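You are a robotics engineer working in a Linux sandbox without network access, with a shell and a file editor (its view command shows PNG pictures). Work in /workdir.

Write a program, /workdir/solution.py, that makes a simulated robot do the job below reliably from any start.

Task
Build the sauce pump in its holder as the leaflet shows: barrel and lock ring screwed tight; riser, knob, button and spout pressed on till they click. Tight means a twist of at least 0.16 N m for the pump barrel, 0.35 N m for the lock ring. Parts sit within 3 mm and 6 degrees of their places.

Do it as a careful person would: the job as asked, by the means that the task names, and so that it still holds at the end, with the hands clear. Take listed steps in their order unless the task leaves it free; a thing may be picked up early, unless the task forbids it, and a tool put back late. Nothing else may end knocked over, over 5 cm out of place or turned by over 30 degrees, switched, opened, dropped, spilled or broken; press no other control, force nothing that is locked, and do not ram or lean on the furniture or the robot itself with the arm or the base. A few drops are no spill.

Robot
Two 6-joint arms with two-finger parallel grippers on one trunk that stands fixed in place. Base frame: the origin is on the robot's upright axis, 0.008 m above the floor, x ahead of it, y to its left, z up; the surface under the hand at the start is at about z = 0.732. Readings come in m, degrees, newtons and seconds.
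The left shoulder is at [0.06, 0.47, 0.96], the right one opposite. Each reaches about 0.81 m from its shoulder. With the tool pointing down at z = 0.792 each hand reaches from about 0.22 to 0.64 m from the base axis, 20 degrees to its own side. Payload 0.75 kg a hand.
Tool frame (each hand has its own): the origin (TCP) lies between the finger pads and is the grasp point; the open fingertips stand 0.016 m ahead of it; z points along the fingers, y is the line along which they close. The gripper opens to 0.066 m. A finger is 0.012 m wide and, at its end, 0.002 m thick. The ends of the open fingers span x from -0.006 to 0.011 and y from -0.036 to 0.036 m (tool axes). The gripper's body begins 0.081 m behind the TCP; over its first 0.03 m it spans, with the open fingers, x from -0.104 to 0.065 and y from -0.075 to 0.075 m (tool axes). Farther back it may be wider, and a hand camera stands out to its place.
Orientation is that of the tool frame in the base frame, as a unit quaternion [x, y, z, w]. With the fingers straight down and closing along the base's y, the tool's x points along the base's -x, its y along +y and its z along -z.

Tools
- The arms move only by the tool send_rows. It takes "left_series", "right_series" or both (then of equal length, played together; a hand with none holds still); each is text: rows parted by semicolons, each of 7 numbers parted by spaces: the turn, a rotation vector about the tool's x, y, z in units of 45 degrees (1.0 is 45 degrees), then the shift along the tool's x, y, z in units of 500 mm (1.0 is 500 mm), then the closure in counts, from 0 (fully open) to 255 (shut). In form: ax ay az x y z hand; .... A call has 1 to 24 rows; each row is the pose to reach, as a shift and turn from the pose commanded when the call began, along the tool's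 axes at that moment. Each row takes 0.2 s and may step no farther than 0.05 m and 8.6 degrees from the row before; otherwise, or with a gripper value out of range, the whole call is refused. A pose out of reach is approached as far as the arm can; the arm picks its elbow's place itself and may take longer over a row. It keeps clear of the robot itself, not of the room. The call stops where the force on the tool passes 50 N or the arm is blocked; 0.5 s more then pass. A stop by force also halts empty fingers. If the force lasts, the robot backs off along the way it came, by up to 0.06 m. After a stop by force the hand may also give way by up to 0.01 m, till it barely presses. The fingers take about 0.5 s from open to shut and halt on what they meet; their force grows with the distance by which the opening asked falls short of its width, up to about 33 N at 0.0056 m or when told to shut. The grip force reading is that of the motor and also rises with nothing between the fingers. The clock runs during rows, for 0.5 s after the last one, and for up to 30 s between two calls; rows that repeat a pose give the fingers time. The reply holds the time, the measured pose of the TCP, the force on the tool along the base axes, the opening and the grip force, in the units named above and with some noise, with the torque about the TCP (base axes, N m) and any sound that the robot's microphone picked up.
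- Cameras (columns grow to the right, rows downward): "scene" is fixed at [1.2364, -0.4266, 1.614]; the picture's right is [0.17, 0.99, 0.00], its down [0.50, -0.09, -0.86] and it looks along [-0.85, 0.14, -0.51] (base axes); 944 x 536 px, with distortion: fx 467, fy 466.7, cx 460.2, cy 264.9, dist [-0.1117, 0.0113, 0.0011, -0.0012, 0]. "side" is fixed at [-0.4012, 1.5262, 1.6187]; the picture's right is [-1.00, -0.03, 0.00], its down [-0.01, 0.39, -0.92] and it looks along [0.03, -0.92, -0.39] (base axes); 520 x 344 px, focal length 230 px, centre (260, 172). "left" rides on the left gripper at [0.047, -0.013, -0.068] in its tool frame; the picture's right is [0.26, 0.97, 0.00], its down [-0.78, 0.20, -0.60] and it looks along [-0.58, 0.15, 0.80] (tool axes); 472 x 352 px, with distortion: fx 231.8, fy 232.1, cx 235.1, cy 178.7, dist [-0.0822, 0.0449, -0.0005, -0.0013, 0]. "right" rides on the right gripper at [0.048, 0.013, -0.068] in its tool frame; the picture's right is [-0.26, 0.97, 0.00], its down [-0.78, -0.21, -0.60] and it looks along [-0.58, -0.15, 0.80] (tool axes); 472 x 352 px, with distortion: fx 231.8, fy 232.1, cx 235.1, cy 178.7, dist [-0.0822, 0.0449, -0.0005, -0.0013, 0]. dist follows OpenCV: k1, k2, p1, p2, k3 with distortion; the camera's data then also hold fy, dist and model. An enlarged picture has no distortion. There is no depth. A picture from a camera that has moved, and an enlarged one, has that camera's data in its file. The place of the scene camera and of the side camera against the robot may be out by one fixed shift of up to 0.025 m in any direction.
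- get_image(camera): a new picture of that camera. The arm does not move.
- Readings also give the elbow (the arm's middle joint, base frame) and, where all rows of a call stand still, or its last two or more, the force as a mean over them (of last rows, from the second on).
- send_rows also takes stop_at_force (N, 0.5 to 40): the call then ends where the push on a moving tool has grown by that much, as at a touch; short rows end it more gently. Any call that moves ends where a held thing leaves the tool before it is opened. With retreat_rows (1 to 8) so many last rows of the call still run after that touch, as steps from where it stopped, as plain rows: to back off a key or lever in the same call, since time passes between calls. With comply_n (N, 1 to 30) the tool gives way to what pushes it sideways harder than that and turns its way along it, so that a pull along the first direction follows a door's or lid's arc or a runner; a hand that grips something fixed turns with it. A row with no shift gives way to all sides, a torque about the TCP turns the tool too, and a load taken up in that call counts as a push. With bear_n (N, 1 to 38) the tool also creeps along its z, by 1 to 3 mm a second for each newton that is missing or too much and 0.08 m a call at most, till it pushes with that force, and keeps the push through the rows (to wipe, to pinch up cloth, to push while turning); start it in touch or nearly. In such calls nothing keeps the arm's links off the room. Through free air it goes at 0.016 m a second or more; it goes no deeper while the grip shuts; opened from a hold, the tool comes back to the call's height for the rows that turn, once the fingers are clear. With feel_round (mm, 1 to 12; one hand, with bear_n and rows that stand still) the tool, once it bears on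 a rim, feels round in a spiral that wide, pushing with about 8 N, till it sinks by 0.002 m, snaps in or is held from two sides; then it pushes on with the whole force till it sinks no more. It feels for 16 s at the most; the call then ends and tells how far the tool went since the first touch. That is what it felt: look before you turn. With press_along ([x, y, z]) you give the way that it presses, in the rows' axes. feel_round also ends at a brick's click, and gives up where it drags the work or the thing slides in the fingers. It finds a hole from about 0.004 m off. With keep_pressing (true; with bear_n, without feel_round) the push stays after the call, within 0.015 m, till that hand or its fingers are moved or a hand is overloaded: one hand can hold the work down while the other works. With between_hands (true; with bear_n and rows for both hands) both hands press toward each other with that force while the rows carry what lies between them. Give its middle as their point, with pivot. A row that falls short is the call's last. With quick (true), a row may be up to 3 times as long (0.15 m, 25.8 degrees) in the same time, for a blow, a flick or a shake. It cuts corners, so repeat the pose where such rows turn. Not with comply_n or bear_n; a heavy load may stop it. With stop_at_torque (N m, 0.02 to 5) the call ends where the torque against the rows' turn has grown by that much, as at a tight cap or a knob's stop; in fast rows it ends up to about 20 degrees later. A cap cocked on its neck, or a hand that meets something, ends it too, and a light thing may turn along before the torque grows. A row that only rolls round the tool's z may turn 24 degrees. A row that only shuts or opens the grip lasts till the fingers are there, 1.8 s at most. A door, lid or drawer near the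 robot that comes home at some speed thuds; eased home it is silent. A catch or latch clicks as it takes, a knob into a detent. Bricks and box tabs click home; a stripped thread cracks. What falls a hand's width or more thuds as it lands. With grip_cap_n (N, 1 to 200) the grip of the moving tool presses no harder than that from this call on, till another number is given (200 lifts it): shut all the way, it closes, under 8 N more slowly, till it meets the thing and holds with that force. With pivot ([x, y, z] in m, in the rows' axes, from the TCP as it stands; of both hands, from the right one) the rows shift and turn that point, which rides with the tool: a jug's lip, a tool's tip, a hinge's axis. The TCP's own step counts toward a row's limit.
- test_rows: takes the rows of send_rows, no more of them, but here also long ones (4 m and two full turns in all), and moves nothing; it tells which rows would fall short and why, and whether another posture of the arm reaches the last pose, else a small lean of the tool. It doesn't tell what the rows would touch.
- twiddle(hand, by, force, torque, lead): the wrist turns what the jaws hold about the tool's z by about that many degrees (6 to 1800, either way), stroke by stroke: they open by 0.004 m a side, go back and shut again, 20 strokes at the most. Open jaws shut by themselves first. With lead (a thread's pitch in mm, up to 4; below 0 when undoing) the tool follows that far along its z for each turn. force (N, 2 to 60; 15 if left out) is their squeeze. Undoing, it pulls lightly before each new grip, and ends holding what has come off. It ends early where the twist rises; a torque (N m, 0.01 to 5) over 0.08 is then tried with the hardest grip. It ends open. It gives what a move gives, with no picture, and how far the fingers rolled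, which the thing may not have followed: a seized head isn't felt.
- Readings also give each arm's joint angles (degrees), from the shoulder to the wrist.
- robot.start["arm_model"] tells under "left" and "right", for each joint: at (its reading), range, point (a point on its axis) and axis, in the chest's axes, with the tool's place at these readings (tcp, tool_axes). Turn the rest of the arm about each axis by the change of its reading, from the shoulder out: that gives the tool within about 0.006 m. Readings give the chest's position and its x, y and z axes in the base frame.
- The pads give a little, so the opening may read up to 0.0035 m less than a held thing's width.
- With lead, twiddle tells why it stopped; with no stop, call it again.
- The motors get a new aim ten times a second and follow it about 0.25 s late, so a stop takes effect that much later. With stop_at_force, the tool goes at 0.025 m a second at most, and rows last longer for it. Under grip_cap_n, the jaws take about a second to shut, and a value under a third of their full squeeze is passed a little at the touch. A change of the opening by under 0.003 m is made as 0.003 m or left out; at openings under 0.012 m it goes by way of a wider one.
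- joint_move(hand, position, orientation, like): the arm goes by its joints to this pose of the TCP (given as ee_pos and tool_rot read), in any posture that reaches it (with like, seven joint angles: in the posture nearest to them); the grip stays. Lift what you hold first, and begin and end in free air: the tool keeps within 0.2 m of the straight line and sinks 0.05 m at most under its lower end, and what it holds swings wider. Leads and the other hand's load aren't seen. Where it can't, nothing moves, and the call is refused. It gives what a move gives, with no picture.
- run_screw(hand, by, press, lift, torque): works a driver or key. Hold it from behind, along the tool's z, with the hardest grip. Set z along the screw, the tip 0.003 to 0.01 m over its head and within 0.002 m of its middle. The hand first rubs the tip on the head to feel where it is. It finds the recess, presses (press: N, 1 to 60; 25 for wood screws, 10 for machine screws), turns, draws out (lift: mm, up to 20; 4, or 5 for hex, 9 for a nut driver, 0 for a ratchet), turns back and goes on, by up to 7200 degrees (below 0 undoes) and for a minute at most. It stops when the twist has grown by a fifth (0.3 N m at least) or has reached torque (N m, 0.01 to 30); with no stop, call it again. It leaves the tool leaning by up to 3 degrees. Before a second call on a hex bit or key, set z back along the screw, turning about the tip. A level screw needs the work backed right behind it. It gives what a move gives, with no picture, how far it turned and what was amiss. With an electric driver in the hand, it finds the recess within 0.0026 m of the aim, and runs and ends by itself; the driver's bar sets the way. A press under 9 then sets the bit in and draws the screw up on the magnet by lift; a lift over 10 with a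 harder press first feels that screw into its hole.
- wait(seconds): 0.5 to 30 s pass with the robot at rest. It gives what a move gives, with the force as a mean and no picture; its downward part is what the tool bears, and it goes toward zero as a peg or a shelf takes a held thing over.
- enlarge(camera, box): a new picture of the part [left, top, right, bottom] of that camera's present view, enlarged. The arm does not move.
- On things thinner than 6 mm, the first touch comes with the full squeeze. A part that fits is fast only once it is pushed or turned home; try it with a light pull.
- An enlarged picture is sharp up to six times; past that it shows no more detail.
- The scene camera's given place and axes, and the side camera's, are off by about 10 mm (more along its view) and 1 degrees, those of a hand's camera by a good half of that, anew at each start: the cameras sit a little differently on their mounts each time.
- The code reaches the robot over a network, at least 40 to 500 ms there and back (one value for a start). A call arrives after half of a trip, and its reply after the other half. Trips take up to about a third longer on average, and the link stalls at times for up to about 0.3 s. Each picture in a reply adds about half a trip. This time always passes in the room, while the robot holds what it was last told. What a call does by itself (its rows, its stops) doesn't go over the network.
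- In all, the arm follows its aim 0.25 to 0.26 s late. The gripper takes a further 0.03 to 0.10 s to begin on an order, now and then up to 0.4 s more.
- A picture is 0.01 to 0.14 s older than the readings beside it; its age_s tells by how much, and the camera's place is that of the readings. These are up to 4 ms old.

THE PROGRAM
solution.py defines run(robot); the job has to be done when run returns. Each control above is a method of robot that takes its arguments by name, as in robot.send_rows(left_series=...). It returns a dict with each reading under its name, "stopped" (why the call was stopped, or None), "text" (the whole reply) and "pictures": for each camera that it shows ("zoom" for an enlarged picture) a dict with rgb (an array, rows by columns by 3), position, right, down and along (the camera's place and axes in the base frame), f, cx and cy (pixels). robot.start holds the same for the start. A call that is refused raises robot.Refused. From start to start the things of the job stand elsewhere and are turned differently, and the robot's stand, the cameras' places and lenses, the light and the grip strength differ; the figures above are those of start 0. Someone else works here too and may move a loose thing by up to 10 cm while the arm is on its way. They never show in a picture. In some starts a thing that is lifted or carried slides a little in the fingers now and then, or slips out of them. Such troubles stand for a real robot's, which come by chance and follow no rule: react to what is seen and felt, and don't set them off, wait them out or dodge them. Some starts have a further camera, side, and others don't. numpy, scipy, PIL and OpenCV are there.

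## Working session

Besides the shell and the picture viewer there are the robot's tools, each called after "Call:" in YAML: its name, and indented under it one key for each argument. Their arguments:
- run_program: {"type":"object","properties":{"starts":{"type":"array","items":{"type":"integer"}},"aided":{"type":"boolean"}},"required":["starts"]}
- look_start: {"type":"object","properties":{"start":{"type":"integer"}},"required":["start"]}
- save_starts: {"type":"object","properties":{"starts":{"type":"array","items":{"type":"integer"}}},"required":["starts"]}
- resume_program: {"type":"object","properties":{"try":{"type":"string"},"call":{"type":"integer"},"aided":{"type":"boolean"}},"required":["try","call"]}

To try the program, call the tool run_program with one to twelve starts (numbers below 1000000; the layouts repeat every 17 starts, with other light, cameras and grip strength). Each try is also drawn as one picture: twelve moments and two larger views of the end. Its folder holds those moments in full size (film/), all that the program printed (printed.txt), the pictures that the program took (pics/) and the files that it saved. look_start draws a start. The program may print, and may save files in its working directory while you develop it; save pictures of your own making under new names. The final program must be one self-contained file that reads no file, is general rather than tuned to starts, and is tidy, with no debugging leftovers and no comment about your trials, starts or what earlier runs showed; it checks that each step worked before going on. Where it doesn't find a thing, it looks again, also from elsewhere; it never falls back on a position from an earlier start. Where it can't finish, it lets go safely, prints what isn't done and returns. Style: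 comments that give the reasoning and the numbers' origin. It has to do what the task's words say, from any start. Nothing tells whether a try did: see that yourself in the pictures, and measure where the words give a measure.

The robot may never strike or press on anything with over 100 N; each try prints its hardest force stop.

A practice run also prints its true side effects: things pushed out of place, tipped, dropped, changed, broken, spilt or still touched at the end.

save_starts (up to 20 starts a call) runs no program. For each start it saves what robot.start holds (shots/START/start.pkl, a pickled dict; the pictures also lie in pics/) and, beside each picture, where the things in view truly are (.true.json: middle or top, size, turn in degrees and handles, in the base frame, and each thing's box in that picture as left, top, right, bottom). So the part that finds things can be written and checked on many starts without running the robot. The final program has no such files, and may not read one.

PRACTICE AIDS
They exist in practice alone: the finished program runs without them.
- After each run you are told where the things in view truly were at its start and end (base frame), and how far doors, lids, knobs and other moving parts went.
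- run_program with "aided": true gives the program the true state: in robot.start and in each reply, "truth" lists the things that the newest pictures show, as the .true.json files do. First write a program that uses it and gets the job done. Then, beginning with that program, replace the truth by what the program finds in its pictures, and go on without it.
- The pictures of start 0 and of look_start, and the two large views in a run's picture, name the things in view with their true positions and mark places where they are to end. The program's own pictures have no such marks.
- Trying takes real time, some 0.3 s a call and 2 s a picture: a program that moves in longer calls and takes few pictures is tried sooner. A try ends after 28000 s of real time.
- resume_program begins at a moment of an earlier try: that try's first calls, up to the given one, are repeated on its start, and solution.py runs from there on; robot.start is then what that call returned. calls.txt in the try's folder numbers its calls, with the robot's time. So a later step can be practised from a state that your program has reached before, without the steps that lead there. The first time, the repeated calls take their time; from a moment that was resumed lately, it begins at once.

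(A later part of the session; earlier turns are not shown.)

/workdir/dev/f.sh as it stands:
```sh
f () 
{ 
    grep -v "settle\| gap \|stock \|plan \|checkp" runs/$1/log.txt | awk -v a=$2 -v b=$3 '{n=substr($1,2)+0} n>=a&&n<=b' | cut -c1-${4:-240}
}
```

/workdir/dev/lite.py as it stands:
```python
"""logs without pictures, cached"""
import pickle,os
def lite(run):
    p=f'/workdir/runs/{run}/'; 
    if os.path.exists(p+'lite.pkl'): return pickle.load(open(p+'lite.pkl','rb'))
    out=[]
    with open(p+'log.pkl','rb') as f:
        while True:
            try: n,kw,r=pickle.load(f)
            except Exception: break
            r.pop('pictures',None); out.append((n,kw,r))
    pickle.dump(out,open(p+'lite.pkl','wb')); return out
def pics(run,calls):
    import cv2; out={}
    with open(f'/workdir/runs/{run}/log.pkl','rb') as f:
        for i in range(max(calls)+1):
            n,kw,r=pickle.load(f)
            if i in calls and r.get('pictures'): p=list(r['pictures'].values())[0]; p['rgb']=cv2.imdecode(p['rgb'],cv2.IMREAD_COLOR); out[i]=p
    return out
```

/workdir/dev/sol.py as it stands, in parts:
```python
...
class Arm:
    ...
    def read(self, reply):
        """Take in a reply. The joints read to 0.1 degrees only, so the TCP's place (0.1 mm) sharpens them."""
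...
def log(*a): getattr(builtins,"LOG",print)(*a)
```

```bash
cd /workdir; export OMP_NUM_THREADS=1; grep FAULTS runs/046*/log.txt | cut -c6-; python3 dev/judge.py 046; . dev/f.sh; for s in 61; do a=$(grep "STEP 10 " runs/046_start$s/log.txt | tr -d '[]' | cut -d' ' -f1); f 046_start$s $((a-1)) $((a+90)) 620; done
```

```text
046_start61/log.txt:[0] FAULTS ['LID', 'BALL', 'RING']
046_start62/log.txt:[0] FAULTS ['BLOCK', 'PISTON', 'RING']
046_start63/log.txt:[0] FAULTS ['yaw-3', 'nostir']
046_start64/log.txt:[0] FAULTS ['yaw2']
046_start65/log.txt:[0] FAULTS ['BARREL', 'GUIDE', 'KNOB']
046_start68/log.txt:[0] FAULTS []
046_start69/log.txt:[0] FAULTS ['RISER', 'LOCK_RING', 'SPOUT']
046_start70/log.txt:[0] FAULTS ['BALL', 'SPRING', 'BUTTON']
046_start72/log.txt:[0] FAULTS ['PISTON', 'KNOB', 'SPOUT', 'yaw3', 'nostir']
046_start77/log.txt:[0] FAULTS ['SPRING', 'GUIDE', 'LOCK_RING', 'BUTTON']
046_start61 snaps 1 ['valve block [0, 0, 5] t65 y0', 'valve ball [37, -78, 0] t0 y0', 'pump barrel [-16, 48, -23] t65 y0', 'riser pipe [-16, 52, -34] t65 y0']
046_start62 snaps 0 ['valve block [0, 0, 4] t80 y0', 'valve ball [152, -21, -17] t0 y0', 'pump barrel [87, 166, -51] t86 y0', 'riser pipe [-71, -456, -66] t87 y0']
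046_start63 snaps 4 []
046_start64 snaps 1 ['valve block [0, 0, 16] t70 y0', 'valve ball [-7, 2, 0] t0 y0', 'pump barrel [50, -15, -15] t70 y0', 'riser pipe [55, -15, -28] t70 y0']
046_start65 snaps 4 []
046_start68 snaps 4 []
046_start69 snaps 4 []
046_start70 snaps 4 []
046_start72 snaps 4 []
046_start77 snaps 1 ['rod guide [701, 1343, -858] t0 y0', 'pump lid [-107, -217, -112] t0 y-55', 'lock ring [95, 206, -115] t0 y0', 'portion ring [73, -156, -142] t0 y0']
[712]  tight True -10.0 12 [([0.459, -0.149, 0.861], -105.0, 0, [0.85, 0.872])]
[712] STEP 10 portion ring
[712] hold right lean 6 [ 0.33 -0.59  0.75] pick [-26.  23. 129.   2.  34.   7.]
[716]  hover 0.79 [ 1.04  1.17 -0.74] [-0.13 -0.07  0.  ]
[720]  in hand 0.75 [-0.19  0.06  0.16] [-0.35 -0.47 -0.03] 0.0226
[720] hold right lean 5 [ 0.46 -0.15  0.89] goal [ 41.  37.  66.  -4.  81. -44.]
[721] TROUBLE it slipped out of the fingers [([0.479, -0.451, 0.739], -96.0, 0, [0.735, 0.744])] heard: thud
[736] found [ 0.48 -0.45  0.74] [([0.479, -0.451, 0.739], -96.0, 0, [0.735, 0.744])]
[736] hold right lean 2 [ 0.47 -0.45  0.75] pick [  3.  34. 104.  -2.  43. 149.]
[739]  hover 0.8 [-0.8  -0.48 -0.34] [ 0.08 -0.74  0.  ]
[744]  in hand 0.76 [-0.15  0.08 -0.38] [ 0.12  0.45 -0.  ] 0.0226
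[744] hold right lean 0 [ 0.45 -0.15  0.89] goal [ 39.  34.  72.  -0.  74. 128.]
[746]  in hand 0.73 [-0.02  0.02  0.  ] [ 0.22  0.01 -0.  ] 0.0226
[748]  mouth 0.52 [ 0.99 -0.55  0.36]
[760]  path (-0.8 0.9 35.9 F3) (-0.5 -0.1 33.8 F2) (-0.9 0.4 29.3 F2) (0.2 0.3 27.8 F2) (-0.4 0.0 21.6 F0) (-0.4 0.6 18.5 F2) (0.2 0.9 15.2 F3) (1.2 1.4 15.2 F14) (0.5 1.0 15.0 F6)
[778]  path (1.7 1.7 14.6 F14) (0.8 0.7 14.6 F6) (0.9 1.2 14.5 F8) (0.4 0.9 14.5 F4) (0.7 1.2 14.5 F7) (1.0 1.6 14.0 F12) (0.7 1.6 14.4 F7) (0.9 2.3 14.0 F8) (0.4 1.0 13.9 F4) (0.5 1.2 14.2 F5) (0.5 2.0 14.0 F7) (0.2 1.2 13.8 F6) (1.4 1.9 13.9 F11) (-0.6 1.0 13.9 F4) (0.5 1.4 13.8 F9) (1.0 2.1 14.0 F8) (-0.7 0.7 13.7 F4) (-0.2 -0.0 14.0 F4)
[778]  path 
[779] TROUBLE it does not go in [([0.459, -0.149, 0.928], -41.0, 1, [0.923, 0.932])] 
[779] hold right lean 0 [ 0.45 -0.15  0.89] goal [  39.   34.   71.    0.   75. -111.]
[782]  in hand 0.69 [-0.11 -0.11  0.01] [-0.49  0.45  0.  ] 0.0224
[784]  mouth 0.5 [-2.54  1.46  0.12]
[797]  path (-0.0 -0.2 35.2 F1) (-0.4 0.4 32.2 F2) (0.1 0.5 29.1 F3) (0.7 0.4 26.0 F3) (-0.8 1.1 22.8 F2) (0.4 0.4 20.3 F3) (-0.4 0.7 15.9 F2) (0.9 1.6 14.7 F10) (1.1 1.9 14.6 F12) (1.1 1.9 14.5 F11)
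```

```bash
cd /workdir && export OMP_NUM_THREADS=1; cat > tmp/r1.py <<'E'
import re,glob,sys
step=int(sys.argv[2])
for p in sorted(glob.glob(f'runs/{sys.argv[1]}*')):
    t=open(p+'/log.txt').read()
    if f'STEP {step} ' not in t: continue
    t=t.split(f'STEP {step} ')[1].split('STEP ')[0]; o=[]
    for l in t.split('\n'):
        if ' path (' in l:
            e=re.findall(r'\((\S+) (\S+) (\S+) F(\S+)\)',l); o.append(f'{len(e)}x>{e[-1][2]}F{e[-1][3]}')
        if 'TROUBLE' in l: o.append('T')
        if ' goal ' in l: o.append(l.split()[2][0]+l.split()[4])
    print(p[6:8]+p[-2:],' '.join(o[:14]))
E
paste <(python3 tmp/r1.py '04[456]' 10) <(python3 tmp/r1.py '04[456]' 11) | cut -c1-200;  . dev/f.sh; f 046_start61 798 830 520
```

```text
4444 r6 11x>-0.6F11	4444 r1 10x>-0.5F10
4445 r4 10x>-0.2F15	4445 r4 7x>-0.8F15
4446 r30 12x>0.1F5	4446 T r29 8x>0.1F7
4447 r25 9x>0.0F12	4447 r24 7x>-0.4F6
4448 9x>0.9F10 l15 13x>-1.2F10	4448 8x>1.0F8 l15 12x>-1.1F9
4453 8x>-1.1F15 l1 10x>-0.1F9	4453 8x>-0.7F6 l0 12x>-0.4F5
4455 r29 10x>-0.5F6	4455 r29 9x>-0.2F6
4549 r19 11x>0.4F4	4549 r24 11x>-0.4F9
4550 r40 13x>-0.3F5	4550 r38 9x>-1.2F6
4552 l25 10x>0.4F8	4552 r24 7x>-0.2F11
4554 l10 11x>-0.5F10	4554 l21 11x>-0.9F6
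4557 r17 11x>-0.5F4	4557 r20 6x>-0.9F14
4558 l20 15x>-4.2F6	4558 r36 9x>-4.8F4
4559 r25 9x>-0.4F7	4559 r25 8x>-0.4F7
4560 r10 10x>-4.4F9	4560 r10 14x>-5.0F5
4573 7x>0.2F11 l10 11x>-4.6F9	4573 9x>0.1F8 l6 8x>-4.9F2
4661 r5 T r0 9x>15.0F6 18x>14.0F4 T r0 10x>14.5F11 18x>13.6F5 T r1 T r1 T	4663 r30 13x>-0.7F10
4663 r29 17x>-0.6F6	4664 r23 T r23 2x>38.1F17 3x>33.5F2 6x>-6.4F14
4664 T r26 11x>14.6F6 18x>14.1F8 T r25 T r25 T r22 7x>2.1F8	4665 8x>1.2F7 l0 9x>-1.0F11
4665 8x>1.0F10 l0 10x>-1.1F14	4668 l24 14x>-0.3F6
4668 r33 13x>0.6F5	4669 r24 9x>-0.7F8
4669 l25 17x>-0.3F10	4670 9x>-0.7F6 l1 10x>-1.1F5
4670 10x>-0.8F9 l1 13x>-0.4F7	4672 r29 10x>-0.4F6
4672 r29 9x>15.1F5 18x>14.1F7 T r30 T r30 19x>0.3F5	
[815]  path (1.0 1.4 14.4 F12) (0.5 0.7 14.6 F5) (1.2 1.5 14.4 F9) (0.3 2.0 14.4 F12) (0.8 1.3 14.2 F8) (-0.5 0.2 14.4 F4) (0.6 1.4 14.1 F9) (0.8 1.8 14.6 F5) (-0.1 0.3 14.3 F5) (1.5 2.0 13.7 F13) (0.2 2.3 14.0 F9) (0.1 1.1 13.6 F4) (0.6 1.2 13.5 F6) (-0.2 0.5 13.7 F6) (0.8 1.2 13.4 F8) (0.8 2.0 13.6 F10) (-0.1 1.1 13.5 F5) (0.6 1.3 13.6 F5)
[815]  path 
[816] TROUBLE it does not go in [([0.456, -0.151, 0.929], -162.0, 0, [0.925, 0.934])] 
[816] hold right lean 1 [ 0.45 -0.15  0.89] goal [  39.   34.   72.    1.   74. -112.]
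[818]  in hand 0.64 [0.05 0.01 0.  ] [-0.08 -0.05  0.  ] 0.0224
[820]  mouth 0.25 [ 0.53  8.43 -0.8 ]
[822]  mouth 0.19 [-7.17 -0.35  0.27]
[824]  mouth 0.08 [-1.73  2.29 -2.18]
[824] TROUBLE the lock ring does not show where it should [([0.426, -0.153, 0.929], -162.0, 0, [0.924, 0.933])] 
[824] hold right lean 1 [ 0.45 -0.15  0.89] goal [  39.   34.   72.    1.   74. -112.]
[826]  in hand 0.63 [-0.1   0.02  0.02] [ 0.11  0.59 -0.01] 0.0224
[828]  mouth 0.25 [-5.    6.47  4.62]
[830]  mouth 0.04 [-1.03 -0.75  3.24]
```

```bash
cd /workdir && export OMP_NUM_THREADS=1; python3 tmp/r1.py '04[456]' 7 | cut -c1-170; cat tmp/t.py; python3 tmp/t.py 046_start61 744 824 piston,portion,lock | cut -c1-260
```

```text
4444 T r0 8x>39.4F10 23x>0.7F5 2x>0.5F11
4445 9x>-0.2F9 r5 22x>1.0F4
4446 l30 12x>37.0F5 1x>30.9F2 13x>0.7F4
4447 l26 7x>39.9F12 14x>0.2F9 2x>0.6F5
4448 l20 9x>40.8F4 1x>29.8F-2 7x>20.3F5 1x>12.6F-1 5x>5.7F5 1x>1.1F1 2x>0.4F11
4453 l0 9x>36.7F5 10x>1.0F5 2x>0.9F11
4455 l20 15x>0.6F5
4549 l30 9x>39.7F5 29x>0.1F5 2x>0.2F9
4550 l20 8x>34.7F6 1x>20.9F2 4x>15.8F7 1x>0.9F9 2x>0.4F12
4552 l25 8x>40.6F12 23x>1.0F6 2x>1.1F4
4554 l0 10x>35.9F6 10x>1.1F7 2x>0.8F7
4557 l40 32x>0.0F9
4558 l15 14x>0.5F7
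4559 l29 9x>35.9F6 1x>27.4F5 3x>25.7F8 2x>11.6F5 3x>10.0F6 2x>0.0F8 2x>-0.2F9
4560 l30 6x>39.9F5 9x>0.4F11 2x>0.5F9
4573 l10 8x>39.9F14 16x>11.4F0 3x>-0.1F11
4661 r10 9x>35.6F8 1x>24.6F1 7x>0.7F6
4663 l30 15x>26.4F6 21x>0.2F8 2x>0.3F5
4664 l24 9x>41.2F9 30x>1.7F3 3x>1.3F6
4665 l15 T l14 12x>37.2F8 13x>0.4F4 2x>0.1F5
4668 l11 15x>0.6F5
4669 l24 9x>29.0F5 1x>18.7F1 2x>17.5F6 2x>7.5F4 3x>6.4F5 2x>0.5F8 2x>0.5F4
4670 l0 8x>39.1F6 9x>0.8F5 2x>0.6F6
4672 l20 6x>40.9F5 23x>2.7F1 3x>0.7F6
4677 l30 T
import sys; sys.path.insert(0,'dev')
import rec,numpy as np
from lite import *; L=lite(sys.argv[1]); names=sys.argv[4].split(',')
for i in range(int(sys.argv[2]),int(sys.argv[3])+1):
    n,k,r=L[i]
    if n!='send_rows': continue
    h='left' if 'left_series' in k else 'right'; rows=k[h+'_series'].split(';')
    T=[(np.round(np.array(x['centre'])*1000,1).tolist(),x.get('yaw_deg',x.get('turn')),x.get('tilt_deg',x.get('tilt'))) for nm in names for x in r.get('truth') or [] if nm in x['name']]
    print(i,len(rows),(np.array(r[h+'_ee_pos'])*1000).round(1).tolist(),np.round(r[h+'_ft_force']).astype(int).tolist(),r[h+'_moment'],r[h+'_finger_gap'],r[h+'_grip_force'],T)
745 17 [455.2, -152.6, 955.0] [-8, -6, -2] [0.12, -0.16, -0.06] 0.0226 33.4 [([460.0, -149.0, 860.0], None, 0), ([457.0, -150.0, 940.0], None, 0), ([460.0, -177.0, 757.0], None, 0), ([459.0, -149.0, 861.0], None, 0)]
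747 2 [465.3, -170.1, 954.6] [10, 7, 1] [-0.09, 0.17, -0.04] 0.0226 33.3 [([460.0, -149.0, 860.0], None, 0), ([467.0, -167.0, 940.0], None, 0), ([460.0, -177.0, 757.0], None, 0), ([459.0, -149.0, 861.0], None, 0)]
749 2 [456.8, -151.6, 949.3] [-9, -7, -3] [0.13, -0.13, 0.02] 0.0226 33.6 [([460.0, -149.0, 860.0], None, 0), ([459.0, -149.0, 935.0], None, 0), ([460.0, -177.0, 757.0], None, 0), ([459.0, -149.0, 861.0], None, 0)]
750 11 [456.9, -151.6, 935.1] [2, 1, 3] [-0.1, 0.18, -0.02] 0.0226 33.4 [([460.0, -149.0, 860.0], None, 0), ([459.0, -149.0, 920.0], None, 0), ([460.0, -177.0, 757.0], None, 0), ([459.0, -149.0, 861.0], None, 0)]
751 13 [456.8, -152.0, 935.5] [2, 2, 2] [-0.11, 0.18, 0.0] 0.0226 33.1 [([460.0, -149.0, 860.0], None, 0), ([459.0, -149.0, 920.0], None, 0), ([460.0, -177.0, 757.0], None, 0), ([459.0, -149.0, 861.0], None, 0)]
752 6 [456.3, -151.1, 932.7] [1, 1, 3] [-0.17, 0.11, 0.0] 0.0226 33.0 [([460.0, -149.0, 860.0], None, 0), ([458.0, -148.0, 918.0], None, 0), ([460.0, -177.0, 757.0], None, 0), ([459.0, -149.0, 861.0], None, 0)]
753 6 [456.6, -152.0, 930.5] [1, 1, 2] [-0.09, 0.17, 0.03] 0.0226 33.1 [([460.0, -149.0, 860.0], None, 0), ([459.0, -149.0, 916.0], None, 0), ([460.0, -177.0, 757.0], None, 0), ([459.0, -149.0, 861.0], None, 0)]
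754 6 [456.3, -151.6, 926.0] [-2, 0, 2] [-0.13, 0.09, 0.0] 0.0226 33.4 [([460.0, -149.0, 860.0], None, 0), ([458.0, -149.0, 911.0], None, 0), ([460.0, -177.0, 757.0], None, 0), ([459.0, -149.0, 861.0], None, 0)]
755 6 [457.3, -151.8, 924.5] [2, 2, 2] [-0.15, 0.12, 0.01] 0.0226 33.1 [([460.0, -149.0, 860.0], None, 0), ([460.0, -149.0, 910.0], None, 0), ([460.0, -177.0, 757.0], None, 0), ([459.0, -149.0, 861.0], None, 0)]
756 6 [456.9, -151.9, 918.3] [-4, -3, 0] [0.09, -0.16, -0.01] 0.0224 33.4 [([459.0, -149.0, 860.0], None, 0), ([459.0, -149.0, 904.0], None, 0), ([460.0, -177.0, 757.0], None, 0), ([459.0, -149.0, 861.0], None, 0)]
757 6 [456.8, -151.4, 915.2] [2, 1, 2] [-0.01, 0.06, 0.0] 0.0224 33.0 [([459.0, -149.0, 860.0], None, 0), ([459.0, -149.0, 900.0], None, 0), ([460.0, -177.0, 757.0], None, 0), ([459.0, -149.0, 861.0], None, 0)]
758 6 [457.5, -151.2, 911.9] [-3, -2, 3] [0.08, -0.11, -0.01] 0.0224 32.6 [([460.0, -149.0, 860.0], None, 0), ([459.0, -148.0, 897.0], None, 0), ([460.0, -177.0, 757.0], None, 0), ([460.0, -149.0, 861.0], None, 0)]
759 6 [458.4, -150.9, 911.9] [4, 2, 14] [-0.06, 0.06, 0.03] 0.0224 32.9 [([460.0, -149.0, 860.0], None, 0), ([460.0, -148.0, 897.0], None, 1), ([460.0, -177.0, 757.0], None, 0), ([460.0, -149.0, 861.0], None, 0)]
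760 6 [457.7, -151.2, 911.7] [-5, -4, 6] [0.1, -0.18, 0.0] 0.0224 33.1 [([460.0, -149.0, 860.0], None, 0), ([460.0, -148.0, 897.0], None, 1), ([460.0, -177.0, 757.0], None, 0), ([460.0, -149.0, 861.0], None, 0)]
761 13 [458.9, -150.5, 911.3] [6, 5, 14] [-0.1, 0.17, -0.02] 0.0224 33.2 [([461.0, -148.0, 860.0], None, 1), ([461.0, -148.0, 897.0], None, 1), ([460.0, -177.0, 757.0], None, 0), ([460.0, -149.0, 861.0], None, 0)]
762 13 [457.1, -151.7, 911.3] [3, 1, 6] [-0.1, 0.16, 0.01] 0.0224 33.7 [([460.0, -149.0, 860.0], None, 1), ([459.0, -149.0, 896.0], None, 0), ([460.0, -177.0, 757.0], None, 0), ([460.0, -149.0, 861.0], None, 0)]
763 13 [457.5, -152.2, 911.2] [4, 1, 8] [-0.09, 0.19, 0.04] 0.0224 33.0 [([460.0, -150.0, 860.0], None, 0), ([459.0, -149.0, 896.0], None, 1), ([460.0, -177.0, 757.0], None, 0), ([459.0, -149.0, 861.0], None, 0)]
764 13 [457.4, -151.4, 911.2] [2, 1, 4] [-0.12, 0.2, 0.0] 0.0224 33.2 [([460.0, -149.0, 860.0], None, 0), ([459.0, -148.0, 896.0], None, 0), ([460.0, -177.0, 757.0], None, 0), ([460.0, -149.0, 861.0], None, 0)]
765 13 [456.3, -151.9, 911.2] [2, 1, 7] [-0.1, 0.19, -0.02] 0.0224 32.4 [([459.0, -149.0, 860.0], None, 1), ([458.0, -149.0, 896.0], None, 0), ([460.0, -177.0, 757.0], None, 0), ([459.0, -149.0, 861.0], None, 0)]
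766 13 [458.4, -152.2, 910.7] [5, 5, 12] [-0.14, 0.12, 0.01] 0.0224 33.0 [([460.0, -150.0, 860.0], None, 0), ([460.0, -149.0, 896.0], None, 1), ([460.0, -177.0, 757.0], None, 0), ([460.0, -149.0, 861.0], None, 0)]
767 13 [456.8, -150.5, 911.0] [-1, -1, 7] [0.06, 0.0, 0.0] 0.0224 33.0 [([459.0, -148.0, 860.0], None, 0), ([459.0, -148.0, 896.0], None, 1), ([460.0, -177.0, 757.0], None, 0), ([459.0, -149.0, 861.0], None, 0)]
768 13 [456.8, -152.3, 910.7] [3, 3, 8] [-0.15, 0.18, 0.02] 0.0224 33.1 [([459.0, -150.0, 860.0], None, 1), ([459.0, -150.0, 896.0], None, 0), ([460.0, -177.0, 757.0], None, 0), ([459.0, -149.0, 861.0], None, 0)]
769 13 [458.2, -152.3, 910.6] [-4, -3, 4] [0.1, -0.19, 0.04] 0.0224 33.0 [([460.0, -150.0, 860.0], None, 0), ([460.0, -150.0, 896.0], None, 1), ([460.0, -177.0, 757.0], None, 0), ([459.0, -149.0, 861.0], None, 0)]
770 13 [455.6, -151.8, 910.9] [-2, -2, 5] [0.06, -0.09, -0.04] 0.0224 33.1 [([458.0, -149.0, 860.0], None, 1), ([458.0, -149.0, 896.0], None, 1), ([459.0, -177.0, 757.0], None, 0), ([459.0, -149.0, 861.0], None, 0)]
771 13 [457.8, -152.9, 910.7] [2, 2, 7] [-0.16, 0.17, -0.01] 0.0224 33.0 [([460.0, -150.0, 860.0], None, 0), ([460.0, -150.0, 896.0], None, 0), ([460.0, -177.0, 757.0], None, 0), ([459.0, -149.0, 861.0], None, 0)]
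772 13 [457.3, -150.9, 910.5] [-2, -1, 6] [0.03, -0.07, -0.02] 0.0224 32.8 [([459.0, -149.0, 860.0], None, 0), ([459.0, -148.0, 896.0], None, 0), ([460.0, -177.0, 757.0], None, 0), ([460.0, -149.0, 861.0], None, 0)]
773 13 [456.7, -152.5, 910.6] [6, 5, 11] [-0.08, 0.17, 0.0] 0.0224 32.2 [([459.0, -150.0, 860.0], None, 1), ([459.0, -150.0, 896.0], None, 1), ([459.0, -177.0, 757.0], None, 0), ([459.0, -149.0, 861.0], None, 0)]
774 13 [457.6, -153.1, 910.6] [1, 0, 4] [-0.16, 0.16, 0.02] 0.0224 33.2 [([460.0, -151.0, 860.0], None, 0), ([460.0, -150.0, 896.0], None, 0), ([460.0, -178.0, 757.0], None, 0), ([459.0, -149.0, 861.0], None, 0)]
775 13 [456.3, -150.6, 910.5] [3, 2, 9] [-0.13, 0.15, 0.0] 0.0224 33.3 [([459.0, -148.0, 860.0], None, 0), ([458.0, -148.0, 896.0], None, 0), ([459.0, -177.0, 757.0], None, 0), ([459.0, -149.0, 861.0], None, 0)]
776 13 [457.6, -153.4, 910.7] [4, 4, 8] [-0.13, 0.16, 0.02] 0.0224 33.7 [([460.0, -151.0, 860.0], None, 1), ([459.0, -151.0, 896.0], None, 0), ([459.0, -178.0, 757.0], None, 0), ([459.0, -149.0, 861.0], None, 0)]
777 13 [457.5, -151.7, 910.4] [-5, -2, 4] [-0.04, 0.04, 0.03] 0.0224 33.0 [([460.0, -149.0, 860.0], None, 0), ([460.0, -149.0, 896.0], None, 0), ([459.0, -178.0, 757.0], None, 0), ([459.0, -149.0, 861.0], None, 0)]
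778 13 [454.9, -153.3, 910.7] [-4, -3, 4] [-0.06, 0.08, 0.01] 0.0224 32.8 [([458.0, -150.0, 860.0], None, 2), ([457.0, -151.0, 896.0], None, 0), ([459.0, -178.0, 757.0], None, 0), ([459.0, -150.0, 861.0], None, 0)]
779 14 [456.7, -152.2, 942.7] [0, 0, -10] [0.19, -0.19, 0.03] 0.0224 33.1 [([459.0, -150.0, 892.0], None, 0), ([459.0, -149.0, 928.0], None, 1), ([459.0, -178.0, 757.0], None, 0), ([458.0, -150.0, 861.0], None, 0)]
780 24 [455.1, -147.9, 958.2] [-1, -1, -3] [0.13, -0.14, -0.04] 0.0224 33.5 [([457.0, -149.0, 860.0], None, 0), ([457.0, -152.0, 943.0], None, 1), ([458.0, -177.0, 757.0], None, 0), ([458.0, -149.0, 861.0], None, 0)]
781 11 [455.3, -146.3, 962.0] [0, -1, -3] [0.07, -0.08, 0.02] 0.0224 32.7 [([457.0, -149.0, 860.0], None, 0), ([461.0, -149.0, 947.0], None, 1), ([458.0, -177.0, 757.0], None, 0), ([458.0, -149.0, 861.0], None, 0)]
783 1 [455.6, -146.7, 962.0] [0, -1, -2] [0.04, 0.07, 0.0] 0.0224 32.9 [([457.0, -149.0, 860.0], None, 0), ([461.0, -149.0, 947.0], None, 1), ([458.0, -177.0, 757.0], None, 0), ([458.0, -149.0, 861.0], None, 0)]
785 2 [452.5, -146.2, 953.0] [7, 6, 2] [-0.14, 0.15, 0.02] 0.0224 33.3 [([457.0, -149.0, 860.0], None, 0), ([458.0, -149.0, 938.0], None, 1), ([458.0, -177.0, 757.0], None, 0), ([458.0, -149.0, 861.0], None, 0)]
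786 12 [451.8, -146.8, 934.9] [2, 1, 2] [-0.17, 0.12, 0.02] 0.0224 33.0 [([457.0, -149.0, 860.0], None, 0), ([457.0, -149.0, 920.0], None, 0), ([458.0, -177.0, 757.0], None, 0), ([458.0, -149.0, 861.0], None, 0)]
787 13 [452.6, -147.1, 937.0] [2, 2, 3] [-0.07, 0.2, 0.03] 0.0224 32.9 [([457.0, -149.0, 860.0], None, 0), ([458.0, -150.0, 922.0], None, 1), ([458.0, -177.0, 757.0], None, 0), ([458.0, -149.0, 861.0], None, 0)]
788 6 [452.5, -147.0, 932.3] [-1, -2, 1] [-0.02, 0.04, 0.01] 0.0224 33.0 [([457.0, -149.0, 860.0], None, 0), ([458.0, -150.0, 917.0], None, 1), ([458.0, -177.0, 757.0], None, 0), ([458.0, -149.0, 861.0], None, 0)]
789 6 [452.2, -146.4, 929.3] [2, 1, 2] [-0.11, 0.15, 0.03] 0.0224 33.3 [([457.0, -149.0, 860.0], None, 0), ([458.0, -149.0, 914.0], None, 1), ([458.0, -177.0, 757.0], None, 0), ([458.0, -149.0, 861.0], None, 0)]
790 6 [452.8, -146.4, 926.2] [0, 0, 3] [-0.07, 0.16, -0.01] 0.0224 33.0 [([457.0, -149.0, 860.0], None, 0), ([458.0, -149.0, 911.0], None, 1), ([458.0, -177.0, 757.0], None, 0), ([458.0, -149.0, 861.0], None, 0)]
791 6 [453.3, -146.5, 923.0] [1, 1, 3] [-0.12, 0.18, 0.02] 0.0224 33.0 [([457.0, -149.0, 860.0], None, 0), ([458.0, -149.0, 908.0], None, 1), ([458.0, -177.0, 757.0], None, 0), ([458.0, -149.0, 861.0], None, 0)]
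792 6 [452.0, -145.8, 919.9] [-2, -1, 2] [0.0, -0.09, -0.02] 0.0224 32.6 [([457.0, -149.0, 860.0], None, 0), ([457.0, -148.0, 905.0], None, 1), ([458.0, -177.0, 757.0], None, 0), ([458.0, -149.0, 861.0], None, 0)]
793 6 [453.1, -146.5, 917.4] [1, 1, 3] [-0.11, 0.19, 0.01] 0.0224 32.8 [([458.0, -149.0, 860.0], None, 0), ([458.0, -149.0, 902.0], None, 1), ([458.0, -177.0, 757.0], None, 0), ([458.0, -149.0, 861.0], None, 0)]
794 6 [452.5, -146.2, 913.0] [-2, -1, 2] [-0.1, 0.07, 0.02] 0.0224 33.1 [([457.0, -149.0, 860.0], None, 0), ([457.0, -149.0, 898.0], None, 1), ([458.0, -177.0, 757.0], None, 0), ([458.0, -149.0, 861.0], None, 0)]
795 6 [453.6, -145.4, 911.7] [-1, 0, 10] [-0.08, 0.0, -0.02] 0.0224 32.9 [([458.0, -149.0, 860.0], None, 0), ([459.0, -148.0, 897.0], None, 1), ([459.0, -177.0, 757.0], None, 0), ([458.0, -149.0, 861.0], None, 0)]
796 6 [453.8, -145.1, 911.6] [4, 4, 12] [-0.14, 0.12, 0.04] 0.0224 33.5 [([458.0, -148.0, 860.0], None, 0), ([459.0, -148.0, 897.0], None, 1), ([459.0, -177.0, 757.0], None, 0), ([458.0, -149.0, 861.0], None, 0)]
797 6 [453.8, -145.1, 911.6] [4, 2, 11] [-0.17, 0.08, 0.01] 0.0224 33.3 [([458.0, -148.0, 860.0], None, 0), ([459.0, -148.0, 897.0], None, 1), ([459.0, -177.0, 757.0], None, 0), ([458.0, -149.0, 861.0], None, 0)]
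798 13 [453.7, -145.6, 911.5] [4, 2, 12] [-0.12, 0.06, 0.05] 0.0224 32.6 [([458.0, -149.0, 860.0], None, 0), ([459.0, -148.0, 897.0], None, 1), ([459.0, -177.0, 757.0], None, 0), ([458.0, -149.0, 861.0], None, 0)]
799 13 [452.6, -146.4, 911.7] [0, 1, 5] [-0.15, 0.18, 0.0] 0.0224 33.2 [([458.0, -149.0, 860.0], None, 1), ([458.0, -149.0, 897.0], None, 1), ([459.0, -177.0, 757.0], None, 0), ([458.0, -149.0, 861.0], None, 0)]
800 13 [453.6, -146.7, 911.4] [5, 3, 9] [-0.17, 0.13, 0.02] 0.0224 33.0 [([458.0, -150.0, 860.0], None, 0), ([458.0, -149.0, 896.0], None, 1), ([459.0, -177.0, 757.0], None, 0), ([458.0, -149.0, 861.0], None, 0)]
801 13 [452.9, -145.2, 911.5] [5, 3, 12] [-0.18, 0.1, 0.0] 0.0224 33.0 [([457.0, -148.0, 860.0], None, 0), ([458.0, -148.0, 896.0], None, 1), ([459.0, -177.0, 757.0], None, 0), ([458.0, -149.0, 861.0], None, 0)]
802 13 [452.1, -147.1, 911.3] [4, 2, 8] [-0.14, 0.18, 0.03] 0.0224 32.8 [([457.0, -150.0, 860.0], None, 1), ([457.0, -150.0, 897.0], None, 1), ([458.0, -177.0, 757.0], None, 0), ([458.0, -149.0, 861.0], None, 0)]
803 13 [452.6, -148.6, 911.5] [-4, -4, 4] [-0.06, -0.07, 0.04] 0.0224 32.9 [([458.0, -151.0, 860.0], None, 2), ([458.0, -151.0, 897.0], None, 1), ([458.0, -177.0, 757.0], None, 0), ([458.0, -149.0, 861.0], None, 0)]
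804 13 [452.8, -145.3, 911.2] [4, 1, 9] [-0.19, 0.13, 0.03] 0.0224 33.1 [([458.0, -148.0, 860.0], None, 0), ([458.0, -148.0, 896.0], None, 1), ([458.0, -177.0, 757.0], None, 0), ([458.0, -149.0, 861.0], None, 0)]
805 13 [452.6, -147.4, 911.7] [0, 1, 5] [-0.08, 0.09, 0.03] 0.0224 33.3 [([457.0, -150.0, 860.0], None, 1), ([458.0, -150.0, 897.0], None, 1), ([458.0, -177.0, 757.0], None, 0), ([458.0, -149.0, 861.0], None, 0)]
806 13 [453.6, -147.3, 911.3] [-1, -1, 5] [-0.19, 0.14, 0.04] 0.0224 33.3 [([458.0, -150.0, 860.0], None, 1), ([458.0, -150.0, 896.0], None, 1), ([458.0, -177.0, 757.0], None, 0), ([458.0, -149.0, 861.0], None, 0)]
807 13 [452.5, -145.4, 910.8] [7, 4, 13] [-0.21, 0.11, 0.0] 0.0224 32.6 [([457.0, -148.0, 860.0], None, 0), ([458.0, -148.0, 896.0], None, 1), ([458.0, -177.0, 757.0], None, 0), ([458.0, -149.0, 861.0], None, 0)]
808 13 [452.9, -147.5, 911.1] [4, 4, 9] [-0.2, 0.13, 0.04] 0.0224 32.9 [([458.0, -150.0, 860.0], None, 1), ([458.0, -150.0, 896.0], None, 1), ([458.0, -177.0, 757.0], None, 0), ([458.0, -149.0, 861.0], None, 0)]
809 13 [452.8, -146.0, 910.7] [0, 0, 4] [0.06, -0.13, 0.01] 0.0224 32.9 [([458.0, -149.0, 860.0], None, 0), ([458.0, -149.0, 896.0], None, 1), ([458.0, -177.0, 757.0], None, 0), ([458.0, -149.0, 861.0], None, 0)]
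810 13 [451.5, -148.1, 910.6] [3, 2, 6] [-0.15, 0.12, 0.0] 0.0224 32.6 [([457.0, -150.0, 860.0], None, 2), ([457.0, -151.0, 896.0], None, 1), ([458.0, -177.0, 757.0], None, 0), ([458.0, -149.0, 861.0], None, 0)]
811 13 [453.9, -148.1, 910.8] [-2, 0, 6] [-0.2, 0.15, -0.01] 0.0224 33.2 [([458.0, -151.0, 860.0], None, 1), ([459.0, -151.0, 896.0], None, 1), ([459.0, -177.0, 757.0], None, 0), ([458.0, -149.0, 861.0], None, 0)]
812 13 [452.2, -145.2, 910.4] [4, 1, 8] [-0.13, 0.18, 0.03] 0.0224 32.9 [([457.0, -148.0, 860.0], None, 0), ([457.0, -148.0, 896.0], None, 1), ([458.0, -177.0, 757.0], None, 0), ([458.0, -149.0, 861.0], None, 0)]
813 13 [453.0, -148.1, 910.8] [3, 5, 10] [-0.15, 0.15, 0.05] 0.0224 33.1 [([458.0, -150.0, 860.0], None, 1), ([458.0, -150.0, 896.0], None, 1), ([459.0, -177.0, 757.0], None, 0), ([458.0, -149.0, 861.0], None, 0)]
814 13 [453.6, -145.9, 910.5] [1, 1, 5] [-0.18, 0.19, 0.04] 0.0224 33.5 [([458.0, -149.0, 860.0], None, 1), ([459.0, -148.0, 895.0], None, 1), ([459.0, -177.0, 757.0], None, 0), ([458.0, -149.0, 861.0], None, 0)]
815 13 [451.0, -146.8, 910.7] [2, 1, 5] [-0.09, 0.17, -0.01] 0.0224 33.2 [([457.0, -150.0, 860.0], None, 2), ([456.0, -150.0, 896.0], None, 1), ([459.0, -177.0, 757.0], None, 0), ([458.0, -149.0, 861.0], None, 0)]
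816 14 [451.0, -148.0, 944.9] [-3, -4, -15] [0.27, -0.13, 0.0] 0.0224 33.0 [([457.0, -150.0, 894.0], None, 1), ([456.0, -151.0, 929.0], None, 0), ([459.0, -176.0, 759.0], None, 2), ([457.0, -150.0, 863.0], None, 2)]
817 1 [451.4, -148.2, 945.6] [0, -1, -14] [0.06, -0.09, -0.06] 0.0224 33.1 [([457.0, -151.0, 895.0], None, 1), ([457.0, -151.0, 930.0], None, 0), ([459.0, -176.0, 759.0], None, 2), ([457.0, -150.0, 864.0], None, 2)]
819 3 [453.6, -130.3, 943.1] [-10, -10, -7] [0.11, -0.05, -0.02] 0.0224 33.1 [([459.0, -136.0, 892.0], None, 5), ([459.0, -133.0, 928.0], None, 0), ([460.0, -175.0, 760.0], None, 4), ([459.0, -140.0, 862.0], None, 4)]
821 3 [437.5, -141.6, 943.0] [12, 7, -5] [-0.1, 0.05, 0.04] 0.0224 33.0 [([446.0, -147.0, 892.0], None, 6), ([443.0, -145.0, 928.0], None, 1), ([458.0, -176.0, 758.0], None, 5), ([449.0, -150.0, 863.0], None, 5)]
823 3 [420.6, -150.2, 944.1] [11, 7, -4] [-0.01, -0.09, 0.01] 0.0224 33.2 [([431.0, -153.0, 893.0], None, 8), ([426.0, -153.0, 929.0], None, 0), ([457.0, -177.0, 761.0], None, 12), ([435.0, -153.0, 864.0], None, 12)]
```

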